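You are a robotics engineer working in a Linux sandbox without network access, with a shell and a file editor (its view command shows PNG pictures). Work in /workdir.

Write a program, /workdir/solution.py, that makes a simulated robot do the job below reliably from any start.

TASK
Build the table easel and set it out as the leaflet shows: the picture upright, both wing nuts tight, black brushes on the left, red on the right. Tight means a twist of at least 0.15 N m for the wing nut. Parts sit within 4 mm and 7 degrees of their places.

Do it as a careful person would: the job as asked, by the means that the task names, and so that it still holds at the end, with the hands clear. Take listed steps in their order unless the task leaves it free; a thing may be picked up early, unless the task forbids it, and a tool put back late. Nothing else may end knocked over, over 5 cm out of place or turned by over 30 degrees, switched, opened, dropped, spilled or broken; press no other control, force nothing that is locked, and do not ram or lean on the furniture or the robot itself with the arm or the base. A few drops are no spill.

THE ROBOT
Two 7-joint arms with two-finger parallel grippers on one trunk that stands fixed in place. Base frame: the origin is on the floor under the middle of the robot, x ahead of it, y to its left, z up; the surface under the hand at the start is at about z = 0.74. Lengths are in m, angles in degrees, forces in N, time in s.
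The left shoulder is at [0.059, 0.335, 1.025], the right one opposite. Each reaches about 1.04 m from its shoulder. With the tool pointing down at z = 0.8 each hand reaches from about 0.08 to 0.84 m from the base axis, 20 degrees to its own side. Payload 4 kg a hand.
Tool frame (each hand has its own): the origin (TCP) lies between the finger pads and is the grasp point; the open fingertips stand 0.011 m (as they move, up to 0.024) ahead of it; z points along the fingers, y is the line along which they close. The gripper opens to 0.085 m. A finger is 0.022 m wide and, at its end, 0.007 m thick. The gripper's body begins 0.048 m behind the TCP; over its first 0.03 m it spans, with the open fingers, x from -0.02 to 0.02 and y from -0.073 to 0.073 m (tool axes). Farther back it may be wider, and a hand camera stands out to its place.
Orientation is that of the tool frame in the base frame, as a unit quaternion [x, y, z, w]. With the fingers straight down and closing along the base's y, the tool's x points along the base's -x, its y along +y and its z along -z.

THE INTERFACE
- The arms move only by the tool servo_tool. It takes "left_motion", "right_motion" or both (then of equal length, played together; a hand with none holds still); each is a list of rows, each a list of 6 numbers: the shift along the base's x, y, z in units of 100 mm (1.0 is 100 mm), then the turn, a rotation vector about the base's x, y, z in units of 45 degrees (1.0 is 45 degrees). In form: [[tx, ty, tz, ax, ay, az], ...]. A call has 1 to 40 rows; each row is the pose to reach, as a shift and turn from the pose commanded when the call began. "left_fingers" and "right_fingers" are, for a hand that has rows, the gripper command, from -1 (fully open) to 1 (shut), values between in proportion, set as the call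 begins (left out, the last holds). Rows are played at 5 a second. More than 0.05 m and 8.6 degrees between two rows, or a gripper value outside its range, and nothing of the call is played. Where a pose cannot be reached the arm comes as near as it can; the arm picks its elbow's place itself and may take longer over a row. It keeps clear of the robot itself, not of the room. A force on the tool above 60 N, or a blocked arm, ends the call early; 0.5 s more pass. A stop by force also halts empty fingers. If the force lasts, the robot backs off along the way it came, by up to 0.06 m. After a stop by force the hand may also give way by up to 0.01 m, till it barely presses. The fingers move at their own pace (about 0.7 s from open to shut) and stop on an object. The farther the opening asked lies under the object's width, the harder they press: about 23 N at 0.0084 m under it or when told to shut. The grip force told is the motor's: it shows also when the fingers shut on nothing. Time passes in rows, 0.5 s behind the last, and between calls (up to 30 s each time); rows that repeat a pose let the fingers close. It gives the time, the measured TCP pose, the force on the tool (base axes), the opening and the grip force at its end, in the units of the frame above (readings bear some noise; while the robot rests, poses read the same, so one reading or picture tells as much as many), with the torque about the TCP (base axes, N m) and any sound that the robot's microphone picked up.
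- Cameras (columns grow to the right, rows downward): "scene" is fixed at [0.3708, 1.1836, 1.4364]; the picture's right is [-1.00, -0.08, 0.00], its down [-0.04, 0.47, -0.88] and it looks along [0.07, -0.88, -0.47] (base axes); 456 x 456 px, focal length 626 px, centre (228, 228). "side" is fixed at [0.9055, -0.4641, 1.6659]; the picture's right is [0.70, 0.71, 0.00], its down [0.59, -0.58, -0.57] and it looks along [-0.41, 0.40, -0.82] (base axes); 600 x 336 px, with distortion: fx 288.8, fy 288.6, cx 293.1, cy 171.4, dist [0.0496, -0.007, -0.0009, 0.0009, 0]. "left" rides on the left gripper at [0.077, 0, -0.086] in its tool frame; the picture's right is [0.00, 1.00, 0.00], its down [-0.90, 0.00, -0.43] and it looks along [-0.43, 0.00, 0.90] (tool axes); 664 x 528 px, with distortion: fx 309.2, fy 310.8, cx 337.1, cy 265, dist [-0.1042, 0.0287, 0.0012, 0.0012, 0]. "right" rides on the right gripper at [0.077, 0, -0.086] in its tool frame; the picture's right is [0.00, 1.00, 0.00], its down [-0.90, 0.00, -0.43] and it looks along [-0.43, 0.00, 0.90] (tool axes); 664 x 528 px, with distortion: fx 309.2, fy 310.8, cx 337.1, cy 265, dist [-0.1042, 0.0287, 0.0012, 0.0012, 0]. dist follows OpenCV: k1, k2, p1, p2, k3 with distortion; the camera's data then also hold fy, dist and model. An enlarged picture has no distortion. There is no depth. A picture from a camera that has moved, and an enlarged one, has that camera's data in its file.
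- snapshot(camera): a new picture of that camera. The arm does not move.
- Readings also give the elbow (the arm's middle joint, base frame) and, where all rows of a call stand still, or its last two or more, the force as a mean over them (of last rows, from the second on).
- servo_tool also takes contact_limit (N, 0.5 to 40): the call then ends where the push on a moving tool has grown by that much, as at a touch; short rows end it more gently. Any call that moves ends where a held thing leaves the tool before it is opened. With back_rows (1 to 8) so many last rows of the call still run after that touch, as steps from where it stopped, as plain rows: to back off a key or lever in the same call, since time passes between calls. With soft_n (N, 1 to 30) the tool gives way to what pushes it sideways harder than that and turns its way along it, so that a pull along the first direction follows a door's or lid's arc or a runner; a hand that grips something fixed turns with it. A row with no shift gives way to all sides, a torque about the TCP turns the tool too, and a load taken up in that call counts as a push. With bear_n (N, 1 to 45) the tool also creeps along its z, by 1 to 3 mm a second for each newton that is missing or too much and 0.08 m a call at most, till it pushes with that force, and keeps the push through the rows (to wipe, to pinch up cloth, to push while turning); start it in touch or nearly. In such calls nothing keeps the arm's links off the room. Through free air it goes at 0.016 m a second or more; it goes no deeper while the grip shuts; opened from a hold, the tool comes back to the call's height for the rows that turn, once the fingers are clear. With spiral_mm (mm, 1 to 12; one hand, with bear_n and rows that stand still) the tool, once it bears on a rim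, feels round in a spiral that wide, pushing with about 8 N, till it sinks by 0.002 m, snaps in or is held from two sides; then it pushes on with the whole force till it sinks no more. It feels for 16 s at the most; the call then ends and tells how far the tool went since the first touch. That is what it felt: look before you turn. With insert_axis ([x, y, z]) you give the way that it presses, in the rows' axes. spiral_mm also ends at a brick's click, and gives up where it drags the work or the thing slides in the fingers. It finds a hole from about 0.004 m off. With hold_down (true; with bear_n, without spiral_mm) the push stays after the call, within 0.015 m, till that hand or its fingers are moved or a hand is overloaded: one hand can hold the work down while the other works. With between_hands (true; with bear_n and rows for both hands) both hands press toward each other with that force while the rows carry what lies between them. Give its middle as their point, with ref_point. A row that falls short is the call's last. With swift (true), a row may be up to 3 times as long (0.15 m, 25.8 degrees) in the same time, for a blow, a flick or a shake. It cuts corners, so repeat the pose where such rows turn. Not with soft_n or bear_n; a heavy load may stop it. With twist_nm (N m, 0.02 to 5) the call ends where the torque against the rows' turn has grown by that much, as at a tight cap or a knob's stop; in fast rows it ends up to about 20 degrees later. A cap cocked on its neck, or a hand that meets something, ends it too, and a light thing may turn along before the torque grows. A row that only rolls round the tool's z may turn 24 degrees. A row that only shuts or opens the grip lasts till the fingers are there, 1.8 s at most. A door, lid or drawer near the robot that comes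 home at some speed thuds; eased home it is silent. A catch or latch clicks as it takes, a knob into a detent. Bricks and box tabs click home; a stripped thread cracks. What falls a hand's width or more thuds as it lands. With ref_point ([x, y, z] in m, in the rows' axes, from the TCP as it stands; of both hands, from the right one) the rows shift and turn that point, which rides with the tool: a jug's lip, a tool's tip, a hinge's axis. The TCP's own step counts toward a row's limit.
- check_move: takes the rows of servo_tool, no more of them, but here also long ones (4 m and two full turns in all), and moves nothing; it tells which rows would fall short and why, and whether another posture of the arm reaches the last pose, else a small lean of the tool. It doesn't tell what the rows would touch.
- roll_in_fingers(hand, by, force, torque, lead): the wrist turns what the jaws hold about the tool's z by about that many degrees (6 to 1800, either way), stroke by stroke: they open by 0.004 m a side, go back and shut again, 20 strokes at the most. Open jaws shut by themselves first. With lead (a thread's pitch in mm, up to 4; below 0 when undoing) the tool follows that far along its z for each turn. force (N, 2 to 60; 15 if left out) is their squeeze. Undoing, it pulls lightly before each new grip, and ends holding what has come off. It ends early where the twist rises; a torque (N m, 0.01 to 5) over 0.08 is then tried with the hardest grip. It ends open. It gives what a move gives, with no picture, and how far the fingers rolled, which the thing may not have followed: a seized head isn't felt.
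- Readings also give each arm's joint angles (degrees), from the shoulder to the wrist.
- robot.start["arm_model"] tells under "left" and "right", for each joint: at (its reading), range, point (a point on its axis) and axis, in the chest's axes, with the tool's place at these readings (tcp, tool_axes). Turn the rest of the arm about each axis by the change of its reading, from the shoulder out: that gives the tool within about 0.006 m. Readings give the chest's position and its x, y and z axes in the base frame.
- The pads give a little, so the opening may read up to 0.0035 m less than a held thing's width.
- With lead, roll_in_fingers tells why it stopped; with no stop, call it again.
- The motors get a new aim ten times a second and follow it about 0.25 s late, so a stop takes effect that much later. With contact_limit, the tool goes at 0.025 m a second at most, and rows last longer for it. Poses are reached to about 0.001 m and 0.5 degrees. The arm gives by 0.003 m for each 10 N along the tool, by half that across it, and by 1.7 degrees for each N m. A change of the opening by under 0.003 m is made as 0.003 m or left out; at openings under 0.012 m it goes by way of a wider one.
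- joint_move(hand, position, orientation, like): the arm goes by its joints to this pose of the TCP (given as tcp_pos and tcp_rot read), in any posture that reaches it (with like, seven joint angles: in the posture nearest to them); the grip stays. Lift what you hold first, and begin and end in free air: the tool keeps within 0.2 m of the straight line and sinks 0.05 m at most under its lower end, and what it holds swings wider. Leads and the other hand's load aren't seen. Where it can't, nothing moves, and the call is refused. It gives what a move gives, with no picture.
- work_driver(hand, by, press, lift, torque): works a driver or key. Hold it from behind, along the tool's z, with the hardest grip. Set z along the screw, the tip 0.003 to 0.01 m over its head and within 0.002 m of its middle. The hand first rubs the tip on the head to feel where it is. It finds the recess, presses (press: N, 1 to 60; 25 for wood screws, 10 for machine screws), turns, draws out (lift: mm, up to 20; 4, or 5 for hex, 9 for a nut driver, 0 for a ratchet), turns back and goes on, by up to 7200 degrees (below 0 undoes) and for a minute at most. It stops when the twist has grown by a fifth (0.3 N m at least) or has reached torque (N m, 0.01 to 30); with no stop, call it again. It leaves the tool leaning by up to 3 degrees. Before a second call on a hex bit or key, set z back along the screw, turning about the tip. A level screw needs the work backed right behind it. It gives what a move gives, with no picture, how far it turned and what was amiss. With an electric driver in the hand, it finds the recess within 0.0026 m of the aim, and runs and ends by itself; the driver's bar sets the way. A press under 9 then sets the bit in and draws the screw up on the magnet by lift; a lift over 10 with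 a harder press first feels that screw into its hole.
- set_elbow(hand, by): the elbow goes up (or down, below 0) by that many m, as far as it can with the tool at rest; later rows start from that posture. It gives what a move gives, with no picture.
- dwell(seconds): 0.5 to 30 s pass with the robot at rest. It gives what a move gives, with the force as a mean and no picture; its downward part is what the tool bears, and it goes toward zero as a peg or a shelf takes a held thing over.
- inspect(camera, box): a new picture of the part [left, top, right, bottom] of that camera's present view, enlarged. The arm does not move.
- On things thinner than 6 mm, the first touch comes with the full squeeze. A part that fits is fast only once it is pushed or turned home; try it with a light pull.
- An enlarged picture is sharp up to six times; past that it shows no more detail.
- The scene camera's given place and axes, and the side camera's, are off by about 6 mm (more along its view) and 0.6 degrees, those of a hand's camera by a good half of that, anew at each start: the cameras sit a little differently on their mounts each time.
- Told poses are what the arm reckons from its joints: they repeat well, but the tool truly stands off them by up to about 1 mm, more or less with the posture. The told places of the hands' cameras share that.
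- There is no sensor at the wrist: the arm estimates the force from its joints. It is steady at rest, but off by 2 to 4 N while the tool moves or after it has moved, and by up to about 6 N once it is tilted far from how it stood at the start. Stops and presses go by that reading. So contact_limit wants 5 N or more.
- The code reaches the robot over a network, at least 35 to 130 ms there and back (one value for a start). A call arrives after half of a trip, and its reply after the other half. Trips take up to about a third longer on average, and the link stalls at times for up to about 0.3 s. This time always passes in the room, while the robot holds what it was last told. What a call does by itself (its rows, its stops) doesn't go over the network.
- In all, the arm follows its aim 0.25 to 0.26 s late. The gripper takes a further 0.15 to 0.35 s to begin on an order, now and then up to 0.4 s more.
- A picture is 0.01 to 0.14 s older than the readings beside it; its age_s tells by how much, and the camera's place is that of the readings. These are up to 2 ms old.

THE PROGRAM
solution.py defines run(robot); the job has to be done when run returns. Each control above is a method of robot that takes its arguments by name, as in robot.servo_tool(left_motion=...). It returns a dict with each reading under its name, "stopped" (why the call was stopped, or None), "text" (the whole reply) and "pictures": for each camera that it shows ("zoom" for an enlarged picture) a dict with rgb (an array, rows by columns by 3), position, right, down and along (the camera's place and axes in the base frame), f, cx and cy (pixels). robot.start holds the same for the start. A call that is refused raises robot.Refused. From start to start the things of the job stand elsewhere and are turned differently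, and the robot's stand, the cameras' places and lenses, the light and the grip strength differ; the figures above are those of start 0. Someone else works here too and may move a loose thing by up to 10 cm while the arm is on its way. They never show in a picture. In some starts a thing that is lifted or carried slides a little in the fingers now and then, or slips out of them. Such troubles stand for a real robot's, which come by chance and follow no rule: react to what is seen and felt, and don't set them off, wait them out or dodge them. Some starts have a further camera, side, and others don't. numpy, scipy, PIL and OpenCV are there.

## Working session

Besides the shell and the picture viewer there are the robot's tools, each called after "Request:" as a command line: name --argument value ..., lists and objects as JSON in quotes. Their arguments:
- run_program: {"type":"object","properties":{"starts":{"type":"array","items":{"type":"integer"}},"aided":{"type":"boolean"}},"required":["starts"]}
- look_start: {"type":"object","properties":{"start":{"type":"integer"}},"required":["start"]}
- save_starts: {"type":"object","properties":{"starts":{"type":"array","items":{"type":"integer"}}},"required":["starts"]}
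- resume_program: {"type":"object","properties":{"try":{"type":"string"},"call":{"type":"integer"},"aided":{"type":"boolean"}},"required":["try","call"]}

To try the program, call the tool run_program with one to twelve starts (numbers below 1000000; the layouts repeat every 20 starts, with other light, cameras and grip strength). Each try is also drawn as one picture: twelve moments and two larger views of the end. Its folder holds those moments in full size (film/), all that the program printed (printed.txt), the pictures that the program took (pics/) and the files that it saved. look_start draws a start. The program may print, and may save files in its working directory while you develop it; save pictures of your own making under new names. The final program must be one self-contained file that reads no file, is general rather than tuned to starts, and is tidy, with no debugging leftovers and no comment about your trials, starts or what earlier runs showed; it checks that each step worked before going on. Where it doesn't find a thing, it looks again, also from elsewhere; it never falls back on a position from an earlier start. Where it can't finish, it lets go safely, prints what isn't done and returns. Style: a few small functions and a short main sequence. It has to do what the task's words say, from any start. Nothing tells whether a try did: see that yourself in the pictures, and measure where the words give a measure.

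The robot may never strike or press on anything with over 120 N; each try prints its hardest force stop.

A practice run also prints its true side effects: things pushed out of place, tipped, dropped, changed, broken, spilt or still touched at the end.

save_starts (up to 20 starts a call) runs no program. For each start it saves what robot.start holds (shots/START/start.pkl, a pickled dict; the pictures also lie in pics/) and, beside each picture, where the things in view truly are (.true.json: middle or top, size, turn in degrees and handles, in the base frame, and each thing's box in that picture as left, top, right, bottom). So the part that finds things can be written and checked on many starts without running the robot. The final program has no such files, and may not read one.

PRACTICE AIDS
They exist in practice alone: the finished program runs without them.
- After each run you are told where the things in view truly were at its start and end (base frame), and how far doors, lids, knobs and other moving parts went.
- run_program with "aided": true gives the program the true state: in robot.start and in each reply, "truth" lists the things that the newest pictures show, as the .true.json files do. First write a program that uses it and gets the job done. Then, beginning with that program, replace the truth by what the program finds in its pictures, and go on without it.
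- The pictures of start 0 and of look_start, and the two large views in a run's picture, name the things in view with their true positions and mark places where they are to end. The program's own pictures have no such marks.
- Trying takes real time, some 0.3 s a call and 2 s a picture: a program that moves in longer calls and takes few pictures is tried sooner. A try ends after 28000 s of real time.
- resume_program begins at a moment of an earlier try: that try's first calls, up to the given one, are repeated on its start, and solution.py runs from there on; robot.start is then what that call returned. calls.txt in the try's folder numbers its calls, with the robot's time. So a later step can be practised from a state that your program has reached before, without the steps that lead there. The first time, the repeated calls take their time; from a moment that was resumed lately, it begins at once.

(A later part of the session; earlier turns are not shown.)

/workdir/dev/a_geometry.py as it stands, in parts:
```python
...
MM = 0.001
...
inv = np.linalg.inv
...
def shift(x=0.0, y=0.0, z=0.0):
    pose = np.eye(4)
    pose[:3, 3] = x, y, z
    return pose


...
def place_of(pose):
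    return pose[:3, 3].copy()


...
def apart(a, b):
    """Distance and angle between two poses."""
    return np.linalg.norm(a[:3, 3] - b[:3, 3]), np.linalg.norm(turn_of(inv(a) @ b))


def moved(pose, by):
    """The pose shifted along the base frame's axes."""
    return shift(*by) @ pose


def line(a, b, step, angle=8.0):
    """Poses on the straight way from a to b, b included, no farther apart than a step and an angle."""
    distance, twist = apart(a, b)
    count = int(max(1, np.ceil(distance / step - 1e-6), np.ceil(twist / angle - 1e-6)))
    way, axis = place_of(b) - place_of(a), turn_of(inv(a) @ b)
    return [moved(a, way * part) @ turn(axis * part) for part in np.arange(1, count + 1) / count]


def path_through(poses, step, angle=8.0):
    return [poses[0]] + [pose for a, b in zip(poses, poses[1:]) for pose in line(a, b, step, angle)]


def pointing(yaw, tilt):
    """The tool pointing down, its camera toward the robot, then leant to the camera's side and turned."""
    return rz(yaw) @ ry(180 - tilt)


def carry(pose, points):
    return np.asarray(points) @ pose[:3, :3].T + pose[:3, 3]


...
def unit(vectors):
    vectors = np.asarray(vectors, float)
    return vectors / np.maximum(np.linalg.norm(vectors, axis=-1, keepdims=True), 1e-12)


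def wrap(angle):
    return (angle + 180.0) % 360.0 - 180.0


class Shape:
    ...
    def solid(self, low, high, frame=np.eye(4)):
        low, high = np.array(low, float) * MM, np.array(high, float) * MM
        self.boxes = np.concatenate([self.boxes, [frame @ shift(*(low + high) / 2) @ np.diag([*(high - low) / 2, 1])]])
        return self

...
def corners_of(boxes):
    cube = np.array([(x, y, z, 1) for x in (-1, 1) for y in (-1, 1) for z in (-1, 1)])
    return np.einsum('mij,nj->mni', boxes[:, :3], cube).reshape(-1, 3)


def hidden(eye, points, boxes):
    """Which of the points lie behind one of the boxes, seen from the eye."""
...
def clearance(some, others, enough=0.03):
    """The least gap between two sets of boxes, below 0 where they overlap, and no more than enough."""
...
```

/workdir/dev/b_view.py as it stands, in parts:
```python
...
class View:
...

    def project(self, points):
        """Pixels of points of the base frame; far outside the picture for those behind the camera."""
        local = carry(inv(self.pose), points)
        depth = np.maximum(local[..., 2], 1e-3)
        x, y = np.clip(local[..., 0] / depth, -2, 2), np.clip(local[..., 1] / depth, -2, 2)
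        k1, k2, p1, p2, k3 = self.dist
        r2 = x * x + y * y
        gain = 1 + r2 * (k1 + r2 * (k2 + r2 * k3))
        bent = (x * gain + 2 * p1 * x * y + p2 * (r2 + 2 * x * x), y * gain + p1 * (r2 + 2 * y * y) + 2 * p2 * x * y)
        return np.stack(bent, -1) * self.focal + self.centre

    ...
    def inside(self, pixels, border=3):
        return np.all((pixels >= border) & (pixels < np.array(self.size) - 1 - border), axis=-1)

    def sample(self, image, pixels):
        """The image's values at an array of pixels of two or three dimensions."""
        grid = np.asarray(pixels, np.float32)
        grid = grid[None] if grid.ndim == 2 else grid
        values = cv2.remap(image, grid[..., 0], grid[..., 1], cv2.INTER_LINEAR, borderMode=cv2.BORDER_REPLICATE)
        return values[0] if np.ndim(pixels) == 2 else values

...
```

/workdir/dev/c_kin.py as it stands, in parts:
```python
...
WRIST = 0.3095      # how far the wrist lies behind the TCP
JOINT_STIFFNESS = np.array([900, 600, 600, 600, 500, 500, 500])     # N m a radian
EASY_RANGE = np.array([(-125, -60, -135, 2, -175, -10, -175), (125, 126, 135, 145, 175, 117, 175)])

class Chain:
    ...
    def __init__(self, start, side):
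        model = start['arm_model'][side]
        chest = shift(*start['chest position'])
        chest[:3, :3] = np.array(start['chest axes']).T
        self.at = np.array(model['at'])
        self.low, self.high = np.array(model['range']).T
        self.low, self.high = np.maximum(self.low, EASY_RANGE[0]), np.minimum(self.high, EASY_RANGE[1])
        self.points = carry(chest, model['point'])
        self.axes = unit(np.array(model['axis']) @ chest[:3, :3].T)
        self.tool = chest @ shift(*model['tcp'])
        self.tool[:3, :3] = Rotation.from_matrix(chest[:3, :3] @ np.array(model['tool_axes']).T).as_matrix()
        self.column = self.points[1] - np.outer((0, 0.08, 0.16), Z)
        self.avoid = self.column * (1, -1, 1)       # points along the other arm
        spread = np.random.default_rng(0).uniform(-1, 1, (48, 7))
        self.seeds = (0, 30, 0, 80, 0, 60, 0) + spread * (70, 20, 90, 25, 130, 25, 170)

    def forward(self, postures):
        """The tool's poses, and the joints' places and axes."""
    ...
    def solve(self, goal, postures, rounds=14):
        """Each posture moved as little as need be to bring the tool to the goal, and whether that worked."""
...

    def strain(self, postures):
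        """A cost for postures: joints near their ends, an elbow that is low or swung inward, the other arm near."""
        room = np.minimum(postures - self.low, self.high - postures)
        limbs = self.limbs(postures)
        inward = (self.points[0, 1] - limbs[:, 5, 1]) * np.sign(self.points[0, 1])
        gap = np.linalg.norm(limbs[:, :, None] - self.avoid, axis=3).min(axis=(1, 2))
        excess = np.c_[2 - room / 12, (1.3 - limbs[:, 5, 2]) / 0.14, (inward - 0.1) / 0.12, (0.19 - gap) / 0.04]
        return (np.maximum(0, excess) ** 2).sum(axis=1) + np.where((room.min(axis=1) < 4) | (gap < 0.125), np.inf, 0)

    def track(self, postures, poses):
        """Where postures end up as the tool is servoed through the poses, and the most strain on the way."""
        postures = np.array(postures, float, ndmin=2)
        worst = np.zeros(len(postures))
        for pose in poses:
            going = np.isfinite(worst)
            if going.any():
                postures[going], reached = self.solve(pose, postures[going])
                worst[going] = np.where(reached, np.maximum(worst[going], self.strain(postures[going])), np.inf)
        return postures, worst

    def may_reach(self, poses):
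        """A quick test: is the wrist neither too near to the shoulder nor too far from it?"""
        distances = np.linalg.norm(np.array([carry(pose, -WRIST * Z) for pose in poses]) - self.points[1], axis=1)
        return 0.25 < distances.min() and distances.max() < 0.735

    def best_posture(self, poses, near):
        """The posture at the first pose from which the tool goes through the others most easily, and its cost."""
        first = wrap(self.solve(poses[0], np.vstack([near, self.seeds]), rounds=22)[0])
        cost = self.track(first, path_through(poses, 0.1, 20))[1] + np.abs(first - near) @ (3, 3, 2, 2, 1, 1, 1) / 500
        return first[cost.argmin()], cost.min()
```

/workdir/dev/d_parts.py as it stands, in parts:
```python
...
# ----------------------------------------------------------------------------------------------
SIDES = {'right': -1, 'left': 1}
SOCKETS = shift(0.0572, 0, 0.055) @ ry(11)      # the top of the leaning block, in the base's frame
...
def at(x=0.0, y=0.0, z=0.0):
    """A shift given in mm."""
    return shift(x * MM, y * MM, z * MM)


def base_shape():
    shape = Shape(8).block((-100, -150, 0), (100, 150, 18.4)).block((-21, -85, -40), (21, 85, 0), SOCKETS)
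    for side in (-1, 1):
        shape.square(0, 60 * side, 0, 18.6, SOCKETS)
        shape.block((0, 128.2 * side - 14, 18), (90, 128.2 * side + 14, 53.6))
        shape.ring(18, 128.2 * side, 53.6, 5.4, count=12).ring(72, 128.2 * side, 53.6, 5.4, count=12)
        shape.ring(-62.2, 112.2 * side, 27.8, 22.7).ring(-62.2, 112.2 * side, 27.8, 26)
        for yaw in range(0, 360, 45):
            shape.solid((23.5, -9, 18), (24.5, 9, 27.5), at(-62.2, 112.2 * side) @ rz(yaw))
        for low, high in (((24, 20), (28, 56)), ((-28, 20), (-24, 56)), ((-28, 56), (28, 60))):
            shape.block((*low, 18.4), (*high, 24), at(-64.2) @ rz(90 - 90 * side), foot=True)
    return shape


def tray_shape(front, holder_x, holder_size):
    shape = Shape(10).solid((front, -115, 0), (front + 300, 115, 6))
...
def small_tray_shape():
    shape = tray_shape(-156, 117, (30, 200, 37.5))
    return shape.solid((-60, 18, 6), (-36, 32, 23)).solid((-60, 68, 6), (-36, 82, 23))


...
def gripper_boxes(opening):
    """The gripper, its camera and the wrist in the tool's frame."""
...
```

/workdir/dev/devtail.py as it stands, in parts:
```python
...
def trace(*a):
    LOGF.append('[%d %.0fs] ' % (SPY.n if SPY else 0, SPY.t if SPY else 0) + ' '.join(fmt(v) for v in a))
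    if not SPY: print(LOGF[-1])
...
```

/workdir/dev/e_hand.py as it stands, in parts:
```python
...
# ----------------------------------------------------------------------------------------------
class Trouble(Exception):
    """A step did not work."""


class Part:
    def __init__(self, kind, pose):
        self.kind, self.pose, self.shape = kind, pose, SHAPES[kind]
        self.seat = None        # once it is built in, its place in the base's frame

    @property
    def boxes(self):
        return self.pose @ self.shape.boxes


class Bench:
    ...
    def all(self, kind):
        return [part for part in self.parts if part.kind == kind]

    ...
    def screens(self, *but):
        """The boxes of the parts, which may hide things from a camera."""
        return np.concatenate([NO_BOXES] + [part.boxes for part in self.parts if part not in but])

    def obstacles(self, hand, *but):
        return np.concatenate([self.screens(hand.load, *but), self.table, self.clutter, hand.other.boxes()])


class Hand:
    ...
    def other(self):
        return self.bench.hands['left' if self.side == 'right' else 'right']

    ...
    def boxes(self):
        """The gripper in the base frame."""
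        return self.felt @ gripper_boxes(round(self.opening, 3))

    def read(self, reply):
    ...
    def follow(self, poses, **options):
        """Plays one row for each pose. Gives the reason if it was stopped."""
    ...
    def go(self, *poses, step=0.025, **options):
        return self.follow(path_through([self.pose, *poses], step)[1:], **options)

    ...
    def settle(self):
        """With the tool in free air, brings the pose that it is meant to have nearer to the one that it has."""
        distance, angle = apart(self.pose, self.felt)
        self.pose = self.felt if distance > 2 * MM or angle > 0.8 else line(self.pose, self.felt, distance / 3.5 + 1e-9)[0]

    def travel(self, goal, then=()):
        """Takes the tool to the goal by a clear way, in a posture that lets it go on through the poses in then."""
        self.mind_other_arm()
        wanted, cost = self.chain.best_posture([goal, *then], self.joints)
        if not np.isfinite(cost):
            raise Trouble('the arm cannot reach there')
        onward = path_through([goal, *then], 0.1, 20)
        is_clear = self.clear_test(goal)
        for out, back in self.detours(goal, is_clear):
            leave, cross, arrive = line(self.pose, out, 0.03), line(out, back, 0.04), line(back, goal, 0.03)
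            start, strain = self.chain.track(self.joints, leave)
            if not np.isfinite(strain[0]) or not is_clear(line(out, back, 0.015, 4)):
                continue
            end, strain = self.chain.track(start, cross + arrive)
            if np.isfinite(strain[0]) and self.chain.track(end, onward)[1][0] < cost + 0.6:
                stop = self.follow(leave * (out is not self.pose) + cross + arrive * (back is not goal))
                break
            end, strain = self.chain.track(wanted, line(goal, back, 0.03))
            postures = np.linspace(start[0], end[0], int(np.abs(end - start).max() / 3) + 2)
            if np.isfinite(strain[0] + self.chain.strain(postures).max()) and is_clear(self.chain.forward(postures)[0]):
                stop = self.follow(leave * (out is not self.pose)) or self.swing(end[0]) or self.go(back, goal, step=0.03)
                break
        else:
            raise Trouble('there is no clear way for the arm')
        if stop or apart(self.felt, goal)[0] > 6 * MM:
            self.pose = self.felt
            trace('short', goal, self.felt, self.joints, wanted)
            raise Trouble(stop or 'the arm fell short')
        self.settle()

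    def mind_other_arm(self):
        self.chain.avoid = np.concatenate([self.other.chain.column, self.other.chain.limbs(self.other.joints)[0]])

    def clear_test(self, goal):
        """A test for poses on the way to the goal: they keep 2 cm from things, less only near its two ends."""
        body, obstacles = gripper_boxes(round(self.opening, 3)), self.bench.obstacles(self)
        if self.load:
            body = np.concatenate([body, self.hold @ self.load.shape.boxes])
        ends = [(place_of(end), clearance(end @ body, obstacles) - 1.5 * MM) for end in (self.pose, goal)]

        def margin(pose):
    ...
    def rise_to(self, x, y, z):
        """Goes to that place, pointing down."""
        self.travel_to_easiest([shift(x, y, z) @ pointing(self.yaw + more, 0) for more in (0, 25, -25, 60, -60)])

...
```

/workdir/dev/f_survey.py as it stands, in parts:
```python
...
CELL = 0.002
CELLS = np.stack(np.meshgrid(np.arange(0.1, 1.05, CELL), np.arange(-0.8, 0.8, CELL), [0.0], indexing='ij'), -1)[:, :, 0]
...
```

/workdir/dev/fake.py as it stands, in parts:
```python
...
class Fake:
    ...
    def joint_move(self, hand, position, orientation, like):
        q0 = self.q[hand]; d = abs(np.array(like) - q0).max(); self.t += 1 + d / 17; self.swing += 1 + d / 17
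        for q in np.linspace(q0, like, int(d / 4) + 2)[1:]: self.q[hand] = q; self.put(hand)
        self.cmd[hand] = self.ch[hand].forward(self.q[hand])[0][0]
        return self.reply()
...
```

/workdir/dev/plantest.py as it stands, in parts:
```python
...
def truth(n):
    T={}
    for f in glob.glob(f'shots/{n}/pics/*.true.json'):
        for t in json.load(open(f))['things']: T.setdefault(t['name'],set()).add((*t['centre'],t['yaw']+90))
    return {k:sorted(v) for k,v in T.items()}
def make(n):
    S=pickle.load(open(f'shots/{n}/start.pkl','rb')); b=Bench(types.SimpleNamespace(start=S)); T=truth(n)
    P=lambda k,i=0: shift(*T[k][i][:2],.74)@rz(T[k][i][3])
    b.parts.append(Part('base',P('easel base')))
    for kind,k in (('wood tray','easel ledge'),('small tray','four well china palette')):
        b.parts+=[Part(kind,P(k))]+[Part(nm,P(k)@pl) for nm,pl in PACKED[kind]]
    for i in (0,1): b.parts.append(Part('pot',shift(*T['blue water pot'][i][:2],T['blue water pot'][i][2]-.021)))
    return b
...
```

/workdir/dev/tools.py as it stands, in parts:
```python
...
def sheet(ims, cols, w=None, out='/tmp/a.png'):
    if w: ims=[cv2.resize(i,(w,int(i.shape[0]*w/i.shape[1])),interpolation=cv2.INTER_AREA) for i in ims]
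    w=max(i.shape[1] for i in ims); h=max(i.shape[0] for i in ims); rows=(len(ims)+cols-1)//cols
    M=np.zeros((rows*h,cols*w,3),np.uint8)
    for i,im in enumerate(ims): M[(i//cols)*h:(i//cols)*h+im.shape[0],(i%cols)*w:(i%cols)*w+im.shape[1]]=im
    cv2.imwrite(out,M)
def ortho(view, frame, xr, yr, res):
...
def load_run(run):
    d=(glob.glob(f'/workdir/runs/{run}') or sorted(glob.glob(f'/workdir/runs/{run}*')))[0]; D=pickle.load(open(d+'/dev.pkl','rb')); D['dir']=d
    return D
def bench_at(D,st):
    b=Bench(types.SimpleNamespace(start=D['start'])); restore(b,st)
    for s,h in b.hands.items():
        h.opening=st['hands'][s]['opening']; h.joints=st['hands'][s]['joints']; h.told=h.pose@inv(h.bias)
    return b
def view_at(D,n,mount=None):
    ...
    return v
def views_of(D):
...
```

View /tmp/a.png

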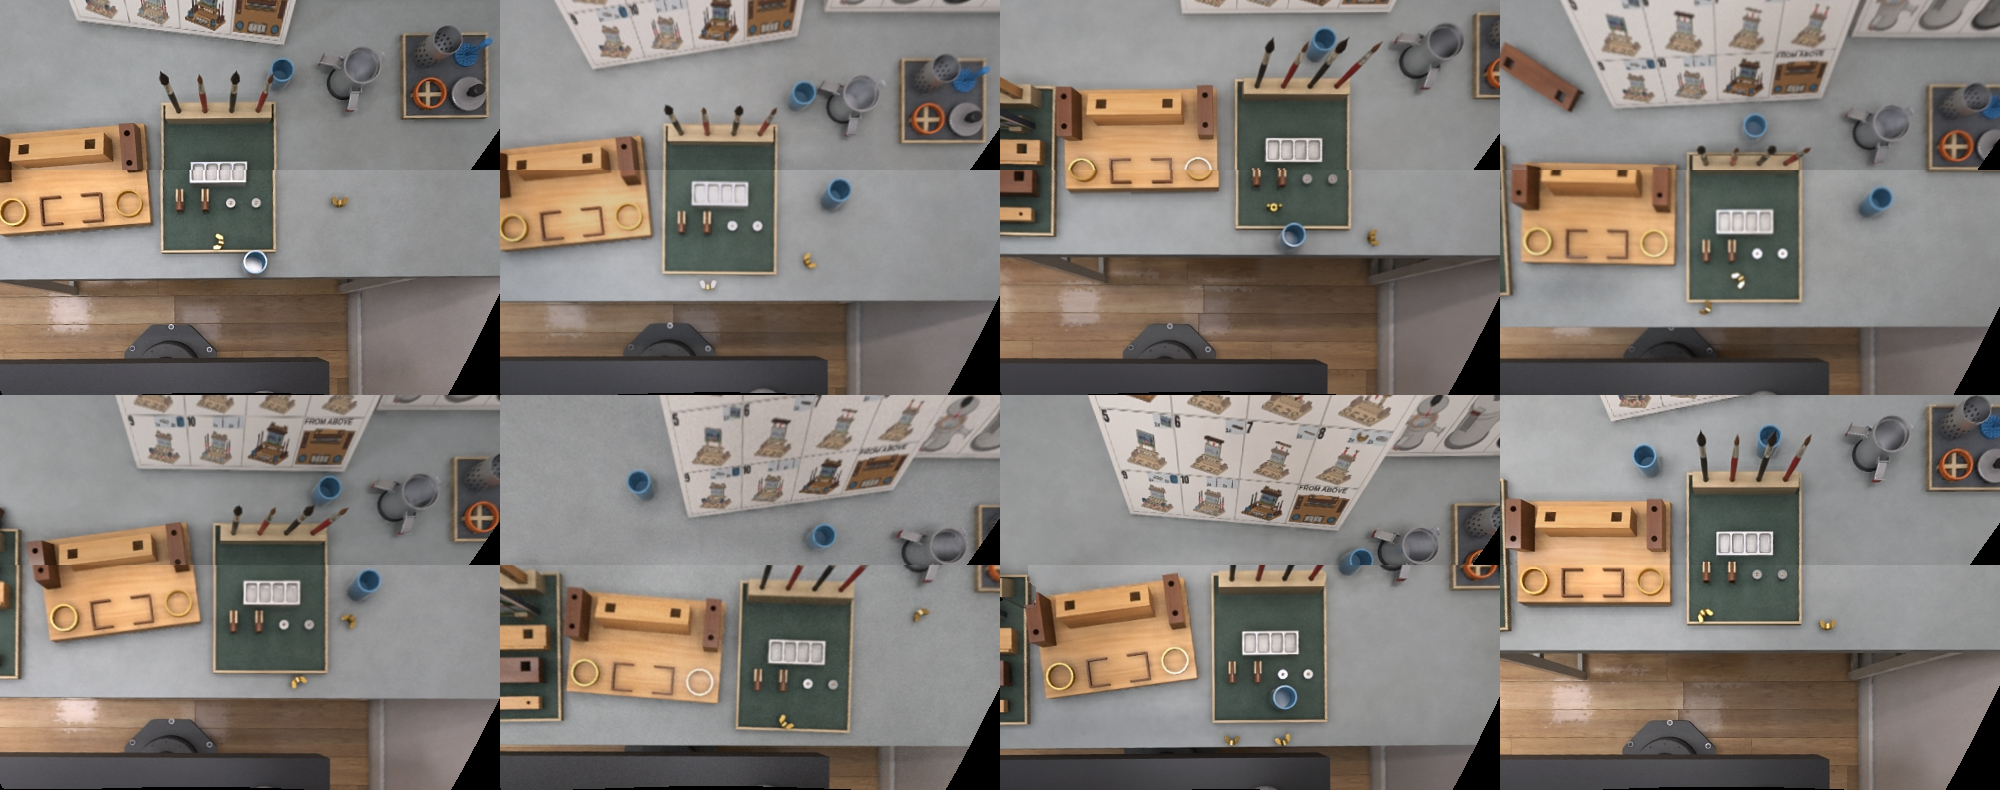

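```bash
cd /workdir; python3 - <<'E'
import re
s=open('dev/c_kin.py').read()
a=s.index("    def strain(self, postures):")
s=s[:a]+'''    def strain(self, postures):
        """A cost for postures: joints near their ends, an elbow low or swung inward, the other arm or things near."""
        room = np.minimum(postures - self.low, self.high - postures)
        limbs = self.limbs(postures)
        inward = (self.points[0, 1] - limbs[:, 5, 1]) * np.sign(self.points[0, 1])
        gap, over = (np.linalg.norm(some[:, :, None] - others, axis=3).min(axis=(1, 2), initial=1)
                     for some, others in ((limbs, self.avoid), (limbs[:, 5:10], self.tops)))
        excess = np.c_[2 - room / 12, (6 - room) / 1.2, (1.3 - limbs[:, 5, 2]) / 0.14, (inward - 0.1) / 0.12,
                       (0.19 - gap) / 0.04, (0.135 - gap) / 0.003, (0.12 - over) / 0.014]
        return (np.maximum(0, excess) ** 2).sum(axis=1)

    def track(self, postures, poses, limit=BEARABLE):
        """Where postures end up as the tool is servoed through the poses, and the most strain on the way."""
        postures = np.array(postures, float, ndmin=2)
        worst = np.zeros(len(postures))
        for pose in poses:
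            going = np.isfinite(worst)
            if going.any():
                postures[going], reached = self.solve(pose, postures[going])
                strain = np.maximum(worst[going], self.strain(postures[going]))
                worst[going] = np.where(reached & (strain < limit), strain, np.inf)
        return postures, worst

    def may_reach(self, poses):
        """A quick test: is the wrist neither too near to the shoulder nor too far from it?"""
        distances = np.linalg.norm(np.array([carry(pose, -WRIST * Z) for pose in poses]) - self.points[1], axis=1)
        return 0.25 < distances.min() and distances.max() < 0.735

    def postures_for(self, poses, near):
        """Unlike postures at the first pose from which the tool can go through the others, each with its cost."""
        first = wrap(self.solve(poses[0], np.vstack([near, self.seeds]), rounds=22)[0])
        costs = self.track(first, path_through(poses, 0.1, 20))[1] + np.abs(first - near) @ (3, 3, 2, 2, 1, 1, 1) / 500
        found = []
        while np.isfinite(costs.min()) and len(found) < 3:
            found.append((costs.min(), first[costs.argmin()]))
            costs[np.abs(first - found[-1][1]).max(axis=1) < 50] = np.inf
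        return found

    def effort(self, poses, near):
        """The cost of going through the poses in the best posture."""
        found = self.may_reach(poses) and self.postures_for(poses, near)
        return found[0][0] if found else np.inf
'''
s=s.replace("EASY_RANGE = ","BEARABLE = 12.0     # the most strain that a way is planned with\nEASY_RANGE = ")
s=s.replace("        spread = np.random","        self.tops = np.zeros((0, 3))                # the tops of tall things\n        spread = np.random")
open('dev/c_kin.py','w').write(s)

s=open('dev/e_hand.py').read()
a=s.index("    def travel(self, goal"); b=s.index("    @property\n    def yaw")
s=s[:a]+'''    def travel(self, goal, then=()):
        """Takes the tool to the goal by a clear way, in a posture that lets it go on through the poses in then."""
        for stage in [None] + [shift(x, 0.25 * SIDES[self.side], 1.12) for x in (0.42, 0.55)]:
            if stage is not None:
                self.rise_to(*place_of(stage))
            route = self.best_route(goal, then)
            if route:
                return self.drive(*route)
        raise Trouble('there is no clear way for the arm')

    def drive(self, leave, posture, arrive):
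        """Servoes through some poses, swings to the posture if there is one, and servoes through the others."""
        if posture is None:
            stop = self.follow(leave + arrive)
        else:
            stop = self.follow(leave) or self.swing(posture) or self.go(arrive[0]) or self.follow(arrive[1:])
        if stop or apart(self.felt, arrive[-1])[0] > 6 * MM:
            self.pose = self.felt
            trace('short', arrive[-1], self.felt, self.joints, posture)
            raise Trouble(stop or 'the arm fell short')
        self.settle()

    def best_route(self, goal, then=()):
        """The first route that is about as good as can be, else the best of them, else None."""
        self.mind_surroundings()
        wanted = self.chain.postures_for([goal, *then], self.joints)
        if not wanted:
            raise Trouble('the arm cannot reach there')
        best = np.inf, None
        for cost, route in itertools.islice(self.routes(goal, then, wanted), 60):
            best = min(best, (cost, route), key=lambda option: option[0])
            if best[0] < wanted[0][0] + 0.6:
                break
        return best[1]

    def routes(self, goal, then, wanted):
        """Clear routes to the goal with their costs, the shortest first."""
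        chain, gap = self.chain, self.gap_finder()
        limit = max(BEARABLE, chain.strain(self.joints[None])[0] + 1)
        onward = path_through([goal, *then], 0.1, 20)
        outs = [(out, *chain.track(self.joints, line(self.pose, out, 0.03), limit)) for out in self.ways_out(self.pose, gap)]
        pairs = itertools.product([out[:2] for out in outs if np.isfinite(out[2][0])], self.ways_out(goal, gap))
        for (out, start), back in sorted(pairs, key=lambda pair: length_of([self.pose, pair[0][0], pair[1], goal])):
            leave = [] if out is self.pose else line(self.pose, out, 0.02) + [out]
            arrive = [back] if back is goal else [back] + line(back, goal, 0.02)
            if all(gap(pose) > ROOM for pose in line(out, back, 0.015, 4)):
                end, strain = chain.track(start, line(out, back, 0.04) + arrive, limit)
                cost = 0.02 * strain[0] + chain.track(end, onward)[1][0]
                yield cost, (leave + line(out, back, 0.04), None, arrive)
            for cost, posture in wanted:
                end, strain = chain.track(posture, line(goal, back, 0.03))
                postures = np.linspace(start[0], end[0], int(np.abs(end - start).max() / 2) + 2)
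                if max(strain[0], *chain.strain(postures)) < limit and all(gap(pose) > ROOM for pose in chain.forward(postures)[0]):
                    yield cost + 0.02 * strain[0] + 0.3, (leave, end[0], arrive)

    def mind_surroundings(self):
        self.chain.avoid = np.concatenate([self.other.chain.column, self.other.chain.limbs(self.other.joints)[0]])
        self.chain.tops = self.bench.tops(self.load)

    def gap_finder(self):
        """A function that tells how near to things the gripper and its load come with the tool at a pose."""
        body, obstacles = gripper_boxes(round(self.opening, 3)), self.bench.obstacles(self)
        if self.load:
            body = np.concatenate([body, self.hold @ self.load.shape.boxes])
        return lambda pose: clearance(pose @ body, obstacles, ROOM + MM)

    @staticmethod
    def ways_out(pose, gap):
        """Poses in free air that the tool gets to in a straight line without coming nearer to anything."""
        least, found = min(gap(pose) - 1.5 * MM, ROOM), [pose] * bool(gap(pose) > ROOM)
        for way in unit([Z, Z - X, Z - 0.2 * X, Z - pose[:3, 2], -pose[:3, 2]]):
            for step in range(1, 27):
                out = moved(pose, 0.01 * step * way)
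                if gap(out) < least:
                    break
                if step in (4, 8, 15, 26) and gap(out) > ROOM and all(apart(out, other)[0] > 0.035 for other in found):
                    found.append(out)
        return found

    def swing(self, posture):
        """Moves the joints straight to the posture, a piece at a time."""
        for step in np.linspace(self.joints, posture, int(np.abs(posture - self.joints).max() / 50) + 2)[1:]:
            pose = self.chain.forward(step)[0][0]
            try:
                reply = self.robot.joint_move(hand=self.side, position=place_of(pose).tolist(), like=step.tolist(),
                                              orientation=Rotation.from_matrix(pose[:3, :3]).as_quat().tolist())
            except self.robot.Refused as refusal:
                trace('refused', refusal, self.joints, step)
                return str(refusal)
            self.read(reply)
            self.pose = self.felt
            if reply['stopped']:
                return reply['stopped']
        return None

    def travel_to_easiest(self, goals):
        """Goes to one of the goals; the earlier ones in the list are the better."""
        self.mind_surroundings()
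        gap = self.gap_finder()
        goals = [goal for goal in goals if gap(goal) > ROOM]
        costs = [self.chain.effort([goal], self.joints) + 0.03 * rank for rank, goal in enumerate(goals)]
        for rank in np.argsort(costs)[:min(5, np.isfinite(costs).sum())]:
            route = self.best_route(goals[rank])
            if route:
                return self.drive(*route)
        raise Trouble('there is no room for the hand')

'''+s[b:]
s=s.replace('''class Trouble(Exception)''','''ROOM = 0.018        # the least gap to things on a way through the air


class Trouble(Exception)''')
s=s.replace('''    def obstacles(self, hand, *but):
        return np.concatenate([self.screens(hand.load, *but), self.table, self.clutter, hand.other.boxes()])
''','''    def things(self, *but):
        return np.concatenate([self.screens(*but), self.table, self.clutter])

    def obstacles(self, hand):
        return np.concatenate([self.things(hand.load), hand.other.boxes()])

    def tops(self, *but):
        """Points on the things that are tall enough to be in a forearm's way."""
        corners = corners_of(self.things(*but))
        return np.unique(np.round(corners[corners[:, 2] > TABLE + 0.15] / 0.03), axis=0) * 0.03
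''')
open('dev/e_hand.py','w').write(s)
s=open('dev/a_geometry.py').read()
s=s.replace('''def pointing(''','''def length_of(poses):
    return sum(np.linalg.norm(place_of(a) - place_of(b)) for a, b in zip(poses, poses[1:]))


def pointing(''')
s+='''

def distance_to(boxes, points):
    """How far each point lies from the nearest of the boxes."""
    nearest = np.full(len(points), np.inf)
    for box in boxes:
        half = np.linalg.norm(box[:3, :3], axis=0)
        outside = np.maximum(np.abs((points - box[:3, 3]) @ (box[:3, :3] / half)) - half, 0)
        nearest = np.minimum(nearest, np.linalg.norm(outside, axis=1))
    return nearest
'''
open('dev/a_geometry.py','w').write(s)
s=open('dev/d_parts.py').read()
s=s.replace("SIDES = {","TABLE = 0.74\nSIDES = {")
s=s.replace('''    return shape


def small_tray''','''    for x, y, top in ((-65, 38, 14.4), (-128, 38, 13)):
        shape.solid((x - 18, -y - 5, 6), (x + 18, -y + 5, top)).solid((x - 18, y - 5, 6), (x + 18, y + 5, top))
    return shape


def small_tray''')
open('dev/d_parts.py','w').write(s)
E
cat > /tmp/t.py <<'E'
exec(open('dev/tools.py').read())
D=load_run('022_start17'); V=views_of(D); b=bench_at(D,D['states'][max(D['states'])])
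ims=[ortho(V[-1],b.all('wood tray')[0].pose@at(z=13),(-170,140),(-120,120),.6), ortho([v for v in V if v.side=='right'][-1],b.all('small tray')[0].pose@at(z=13),(-170,140),(-120,120),.6)]
D=load_run('019_start0'); v=view_at(D,269); ims.append(v.rgb[:,:,::-1])
D=load_run('019_start0'); v=view_at(D,248); ims.append(v.rgb[:,:,::-1])
sheet(ims,4)
E
python3 /tmp/t.py
```

```text
(no output)
```

View /tmp/a.png

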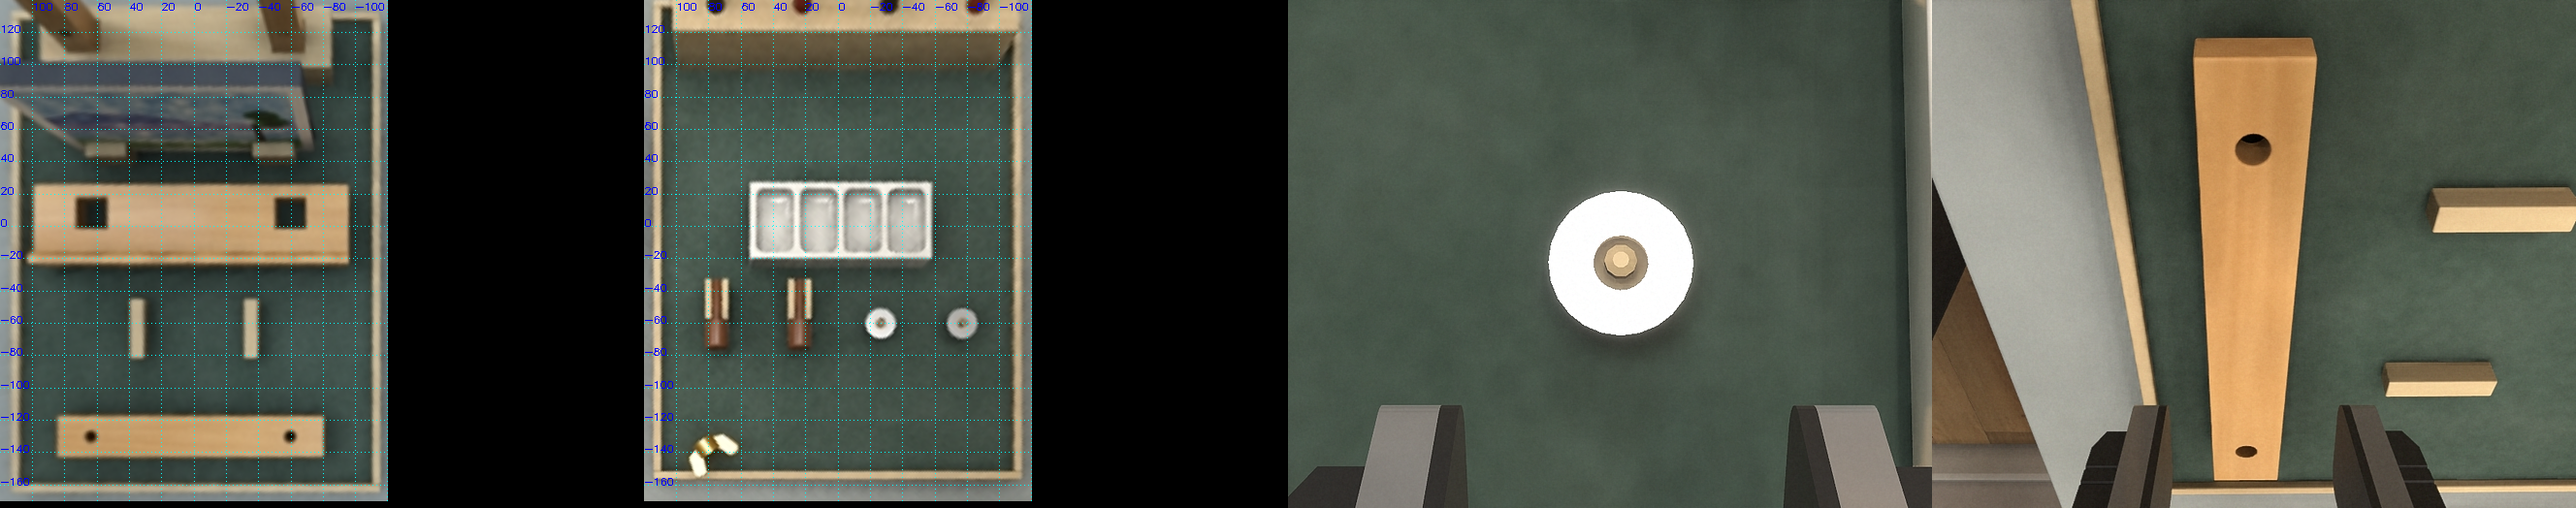

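```bash
cd /workdir; python3 - <<'E'
s=open('dev/d_parts.py').read()
s=s.replace('''    for x, y, top in ((-65, 38, 14.4), (-128, 38, 13)):
        shape.solid((x - 18, -y - 5, 6), (x + 18, -y + 5, top)).solid((x - 18, y - 5, 6), (x + 18, y + 5, top))
''','''    for y in (-35, 35):
        shape.solid((-81, y - 5, 6), (-45, y + 5, 14)).solid((-136, y - 5, 6), (-120, y + 5, 13))
''')
s=s.replace('''    return shape.solid((-60, 18, 6), (-36, 32, 23)).solid((-60, 68, 6), (-36, 82, 23))''','''    for y in (25, 75):
        shape.solid((-60, y - 7, 6), (-36, y + 7, 23)).solid((-65, -y - 4, 6), (-57, -y + 4, 14))
    return shape''')
open('dev/d_parts.py','w').write(s)
s=open('dev/b_view.py').read()
s+='''

def stereo(first, second):
    """The points that two views from a small step apart show sharply: rows of place, and colour over the table's grey."""
    way = carry(inv(first.pose), place_of(second.pose))
    down = unit(np.cross(Z, way))
    pixels = np.stack(np.meshgrid(np.arange(-370, 370), np.arange(-280, 280), [300]), -1)[:, :, 0]
    rays = pixels / 300 @ np.array([unit(way), down, np.cross(unit(way), down)]) @ first.pose[:3, :3].T
    spots = [view.project(place_of(view.pose) + rays) for view in (first, second)]
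    tones = [view.sample(view.tone, spot) for view, spot in zip((first, second), spots)]
    matcher = cv2.StereoSGBM_create(0, 80, 5, 600, 2400, 1, 31, 15, 80, 1, cv2.STEREO_SGBM_MODE_HH)
    shifts = matcher.compute(*[np.clip((tone - 3.2) * 104, 0, 255).astype(np.uint8) for tone in tones]) / 16
    grain = cv2.blur(np.abs(tones[0] - np.roll(tones[0], 2, axis=1)).max(axis=2), (5, 5))
    sure = (shifts > 8) & (grain > 0.06) & first.inside(spots[0], 6)
    points = place_of(first.pose) + rays[sure] * 300 * np.linalg.norm(way) / shifts[sure][:, None]
    colours = (first.sample(first.rgb, spots[0])[sure] + 4.0) / first.grey
    return np.c_[points, colours][second.inside(second.project(points), 6) & ~hidden(place_of(first.pose), points, first.screens)]
'''
s=s.replace('''    def project(self, points):''','''    @property
    def grey(self):
        """The colour that most of the picture's plain, light surfaces have."""
        colours = self.rgb[::4, ::4].reshape(-1, 3) + 4.0
        plain = (colours.max(axis=1) < 1.3 * colours.min(axis=1)) & (colours.min(axis=1) > 60)
        return np.median(colours[plain] if plain.any() else colours, axis=0)

    def project(self, points):''')
open('dev/b_view.py','w').write(s)
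E
cat > /tmp/t.py <<'E'
__name__='x'
exec(open('dev/plantest.py').read())
NUT={0:[(.405,-.238),(.487,-.478)],1:[(.32,-.215),(.37,-.42)],2:[(.475,-.347),(.415,-.545)],5:[(.33,-.275),(.275,-.213)],6:[(.44,-.497),(.32,-.397)],12:[(.455,-.64),(.24,-.372)],16:[(.2,-.263),(.205,-.367)],17:[(.455,-.21),(.435,-.453)]}
out={}
for n in NUT:
    D=load_run(f'022_start{n}'); V=views_of(D); b=make(n); pots=b.all('pot'); b.parts=[p for p in b.parts if p.kind!='pot']
    if D['states']:
        b2=bench_at(D,D['states'][max(D['states'])]); b.parts=b2.parts
    k=min(8,len(V)//2*2); S=np.concatenate([stereo(V[i],V[i+1]) for i in range(0,k,2)])
    S=S[(S[:,2]>.725)&(S[:,2]<1.08)]; d=distance_to(b.screens(),S[:,:3]); out[n]=(S,d,b.screens(),[place_of(p.pose) for p in pots])
    def col(c,r):
        m=(np.linalg.norm(S[:,:2]-c[:2],axis=1)<r)&(S[:,2]<.8); C=S[m,3:]; L=np.log(C); 
        return m.sum(),np.percentile(L[:,0]-L[:,1],[25,50,75]),np.percentile(L[:,1]-L[:,2],[25,50,75]),np.percentile(L[:,1],[25,50,75]),np.percentile(d[m]*1000,[25,50,75])
    for c in NUT[n]: print(n,'nut',*col(np.array(c),.02))
    if n in (0,5,17):
        for p in pots: print(n,'pot',*col(place_of(p.pose),.028))
        print(n,'bar',*col(np.array(truth(n)['easel clamp bar'][0]),.08)); print(n,'rail',*col(np.array(truth(n)['easel head rail'][0]),.02))
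pickle.dump(out,open('/tmp/S.pkl','wb'))
ims=[]
for n,(S,d,B,_) in out.items():
    im=np.zeros((*CELLS.shape[:2],3),np.uint8)
    for sel,f in ((d<.006,.25),(d>=.006,1)):
        T=S[sel]; ij=np.round((T[:,:2]-CELLS[0,0,:2])/CELL).astype(int); ok=((ij>=0)&(ij<im.shape[:2])).all(1); h=T[ok,2]-.74
        im[ij[ok,0],ij[ok,1]]=cv2.applyColorMap(np.clip(90+np.sign(h)*np.sqrt(abs(h)/.3)*165,0,255).astype(np.uint8),cv2.COLORMAP_TURBO)[:,0]*f
    ims.append(im[::-1,::-1][:,120:])
sheet(ims,3,620)
E
python3 /tmp/t.py
```

```text
0 nut 674 [-0.11  0.    0.14] [0.11 0.24 0.47] [-0.74 -0.57 -0.2 ] [0.   1.84 6.49]
0 nut 657 [-0.   0.1  0.2] [0.03 0.29 0.55] [-0.38 -0.25 -0.13] [118.36 126.63 133.67]
0 pot 678 [-0.13 -0.05 -0.02] [-0.12 -0.07 -0.03] [-0.44 -0.17  0.3 ] [24.78 32.14 42.69]
0 pot 1047 [-0.55 -0.28 -0.12] [-0.28 -0.18 -0.08] [-0.77 -0.45 -0.14] [44.65 54.23 64.13]
0 bar 1426 [0.16 0.27 0.34] [0.13 0.18 0.25] [-1.58 -0.8  -0.47] [0.   0.   1.33]Traceback (most recent call last):
  File "/tmp/t.py", line 17, in <module>
    print(n,'bar',*col(np.array(truth(n)['easel clamp bar'][0]),.08)); print(n,'rail',*col(np.array(truth(n)['easel head rail'][0]),.02))
                                                                                       ~~~^^^^^^^^^^^^^^^^^^^^^^^^^^^^^^^^^^^^^^^^^^^^^^
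  File "/tmp/t.py", line 13, in col
    return m.sum(),np.percentile(L[:,0]-L[:,1],[25,50,75]),np.percentile(L[:,1]-L[:,2],[25,50,75]),np.percentile(L[:,1],[25,50,75]),np.percentile(d[m]*1000,[25,50,75])
                   ~~~~~~~~~~~~~^^^^^^^^^^^^^^^^^^^^^^^^^^
    return _quantile_unchecked(
        a, q, axis, out, overwrite_input, method, keepdims, weights)
    return _ureduce(a,
                    func=_quantile_ureduce_func,
    ...<5 lines>...
                    overwrite_input=overwrite_input,
                    method=method)
    r = func(a, **kwargs)
    result = _quantile(arr,
                       quantiles=q,
    ...<2 lines>...
                       out=out,
                       weights=wgt)
    slices_having_nans = np.isnan(arr[-1, ...])
                                  ~~~^^^^^^^^^
IndexError: index -1 is out of bounds for axis 0 with size 0
```

View /tmp/a.png

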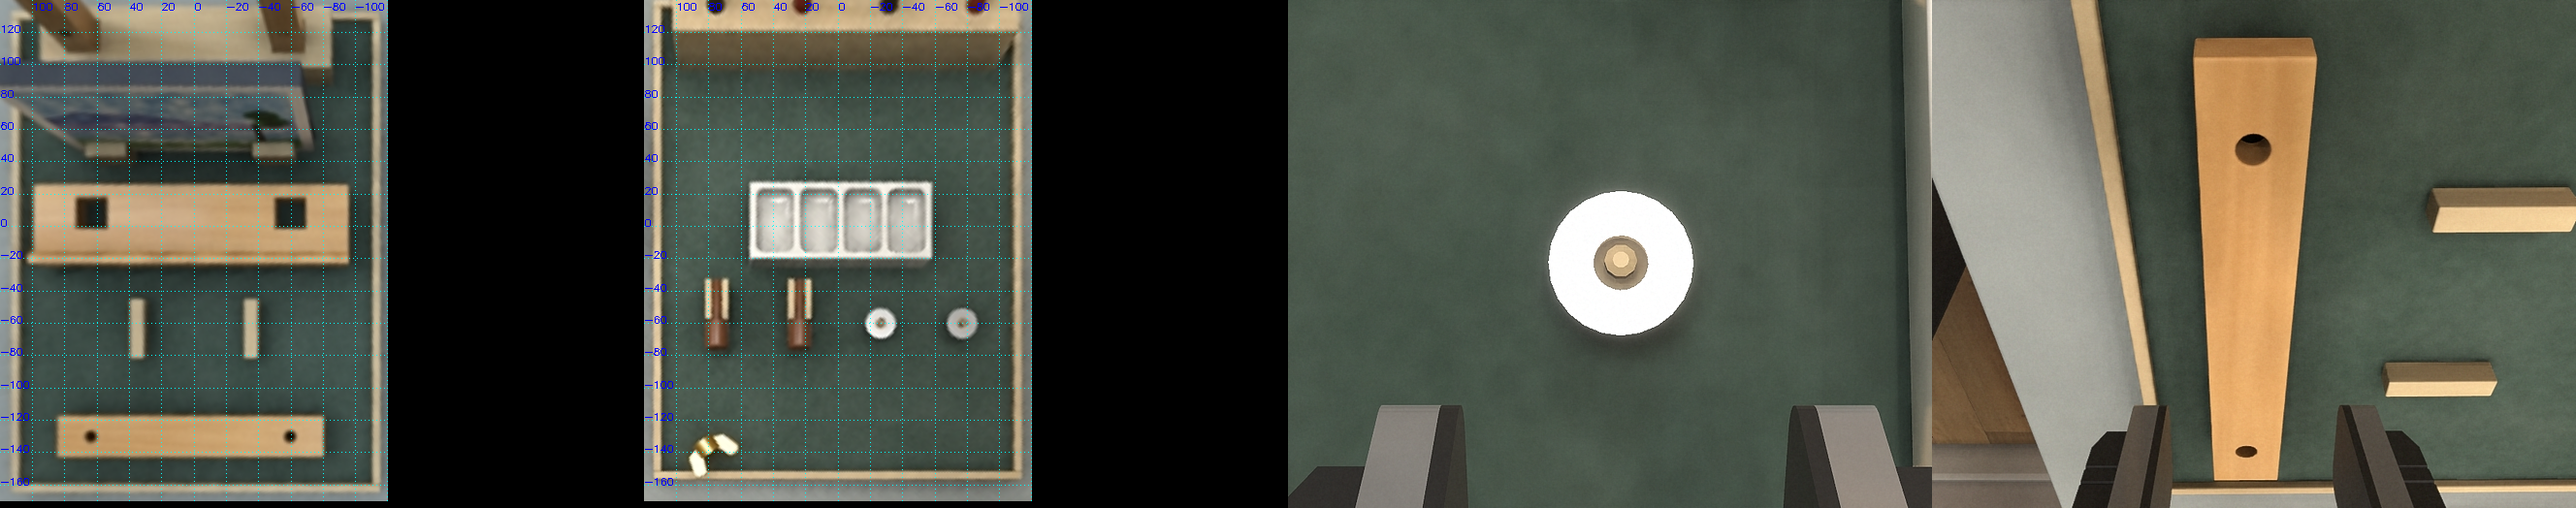

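```bash
cd /workdir; python3 - <<'E'
s=open('/tmp/t.py').read()
s=s.replace("; print(n,'rail',*col(np.array(truth(n)['easel head rail'][0]),.02))","")
s=s.replace("d=distance_to(b.screens(),S[:,:3])","d=distance_to(np.concatenate([p.boxes['tray' in p.kind:] for p in b.parts]),S[:,:3])")
s=s.replace("for c in NUT[n]: print(n,'nut',*col(np.array(c),.02))","for c in NUT[n]: print(n,'nut',*col(np.array(c),.02)) if n in (1,2,16,17) else 0")
open('/tmp/t.py','w').write(s)
E
rm /tmp/a.png; python3 /tmp/t.py
```

```text
0 pot 678 [-0.13 -0.05 -0.02] [-0.12 -0.07 -0.03] [-0.44 -0.17  0.3 ] [24.78 32.14 42.69]
0 pot 1047 [-0.55 -0.28 -0.12] [-0.28 -0.18 -0.08] [-0.77 -0.45 -0.14] [44.65 54.23 64.13]
0 bar 1426 [0.16 0.27 0.34] [0.13 0.18 0.25] [-1.58 -0.8  -0.47] [0.   0.   1.42]
1 nut 539 [0.01 0.02 0.09] [-0.    0.04  0.23] [-0.21 -0.02  0.22] [18.39 22.96 27.56]
1 nut 298 [0.02 0.12 0.2 ] [0.03 0.23 0.5 ] [-0.18 -0.05  0.02] [59.35 64.95 72.75]
2 nut 725 [-0.08  0.05  0.1 ] [0.17 0.37 0.47] [-0.89 -0.62 -0.03] [26.86 30.96 34.61]
2 nut 275 [0.03 0.14 0.23] [0.04 0.26 0.54] [-0.37 -0.16 -0.08] [39.87 45.86 52.47]
5 pot 1788 [-0.44 -0.33 -0.15] [-0.25 -0.19 -0.1 ] [-0.71 -0.42 -0.2 ] [125.4  136.77 157.56]
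5 pot 1031 [-0.38 -0.24 -0.11] [-0.22 -0.17 -0.08] [-0.55 -0.26 -0.11] [45.44 52.95 61.95]
5 bar 4326 [0.04 0.26 0.35] [0.02 0.14 0.22] [-0.71 -0.53 -0.33] [126.26 140.97 165.85]
16 nut 385 [0.03 0.12 0.21] [0.06 0.25 0.49] [-0.33 -0.24 -0.11] [31.01 35.97 41.27]
16 nut 397 [0.05 0.13 0.19] [0.11 0.34 0.53] [-0.34 -0.19  0.05] [30.75 35.13 40.67]
17 nut 867 [-0.06  0.03  0.11] [0.13 0.24 0.41] [-0.69 -0.45  0.11] [13.01 18.56 21.97]
17 nut 236 [-0.    0.1   0.17] [0.05 0.31 0.51] [-0.25 -0.12 -0.03] [43.6  51.81 57.15]
17 pot 1238 [-0.46 -0.27 -0.1 ] [-0.25 -0.16 -0.06] [-0.61 -0.33 -0.11] [60.84 67.97 79.84]
17 pot 575 [-0.4  -0.2  -0.07] [-0.23 -0.12 -0.05] [-0.74 -0.34 -0.06] [48.82 55.75 65.62]
17 bar 903 [0.1  0.29 0.38] [0.04 0.18 0.25] [-1.1  -0.65 -0.39] [174.51 211.26 237.71]
```

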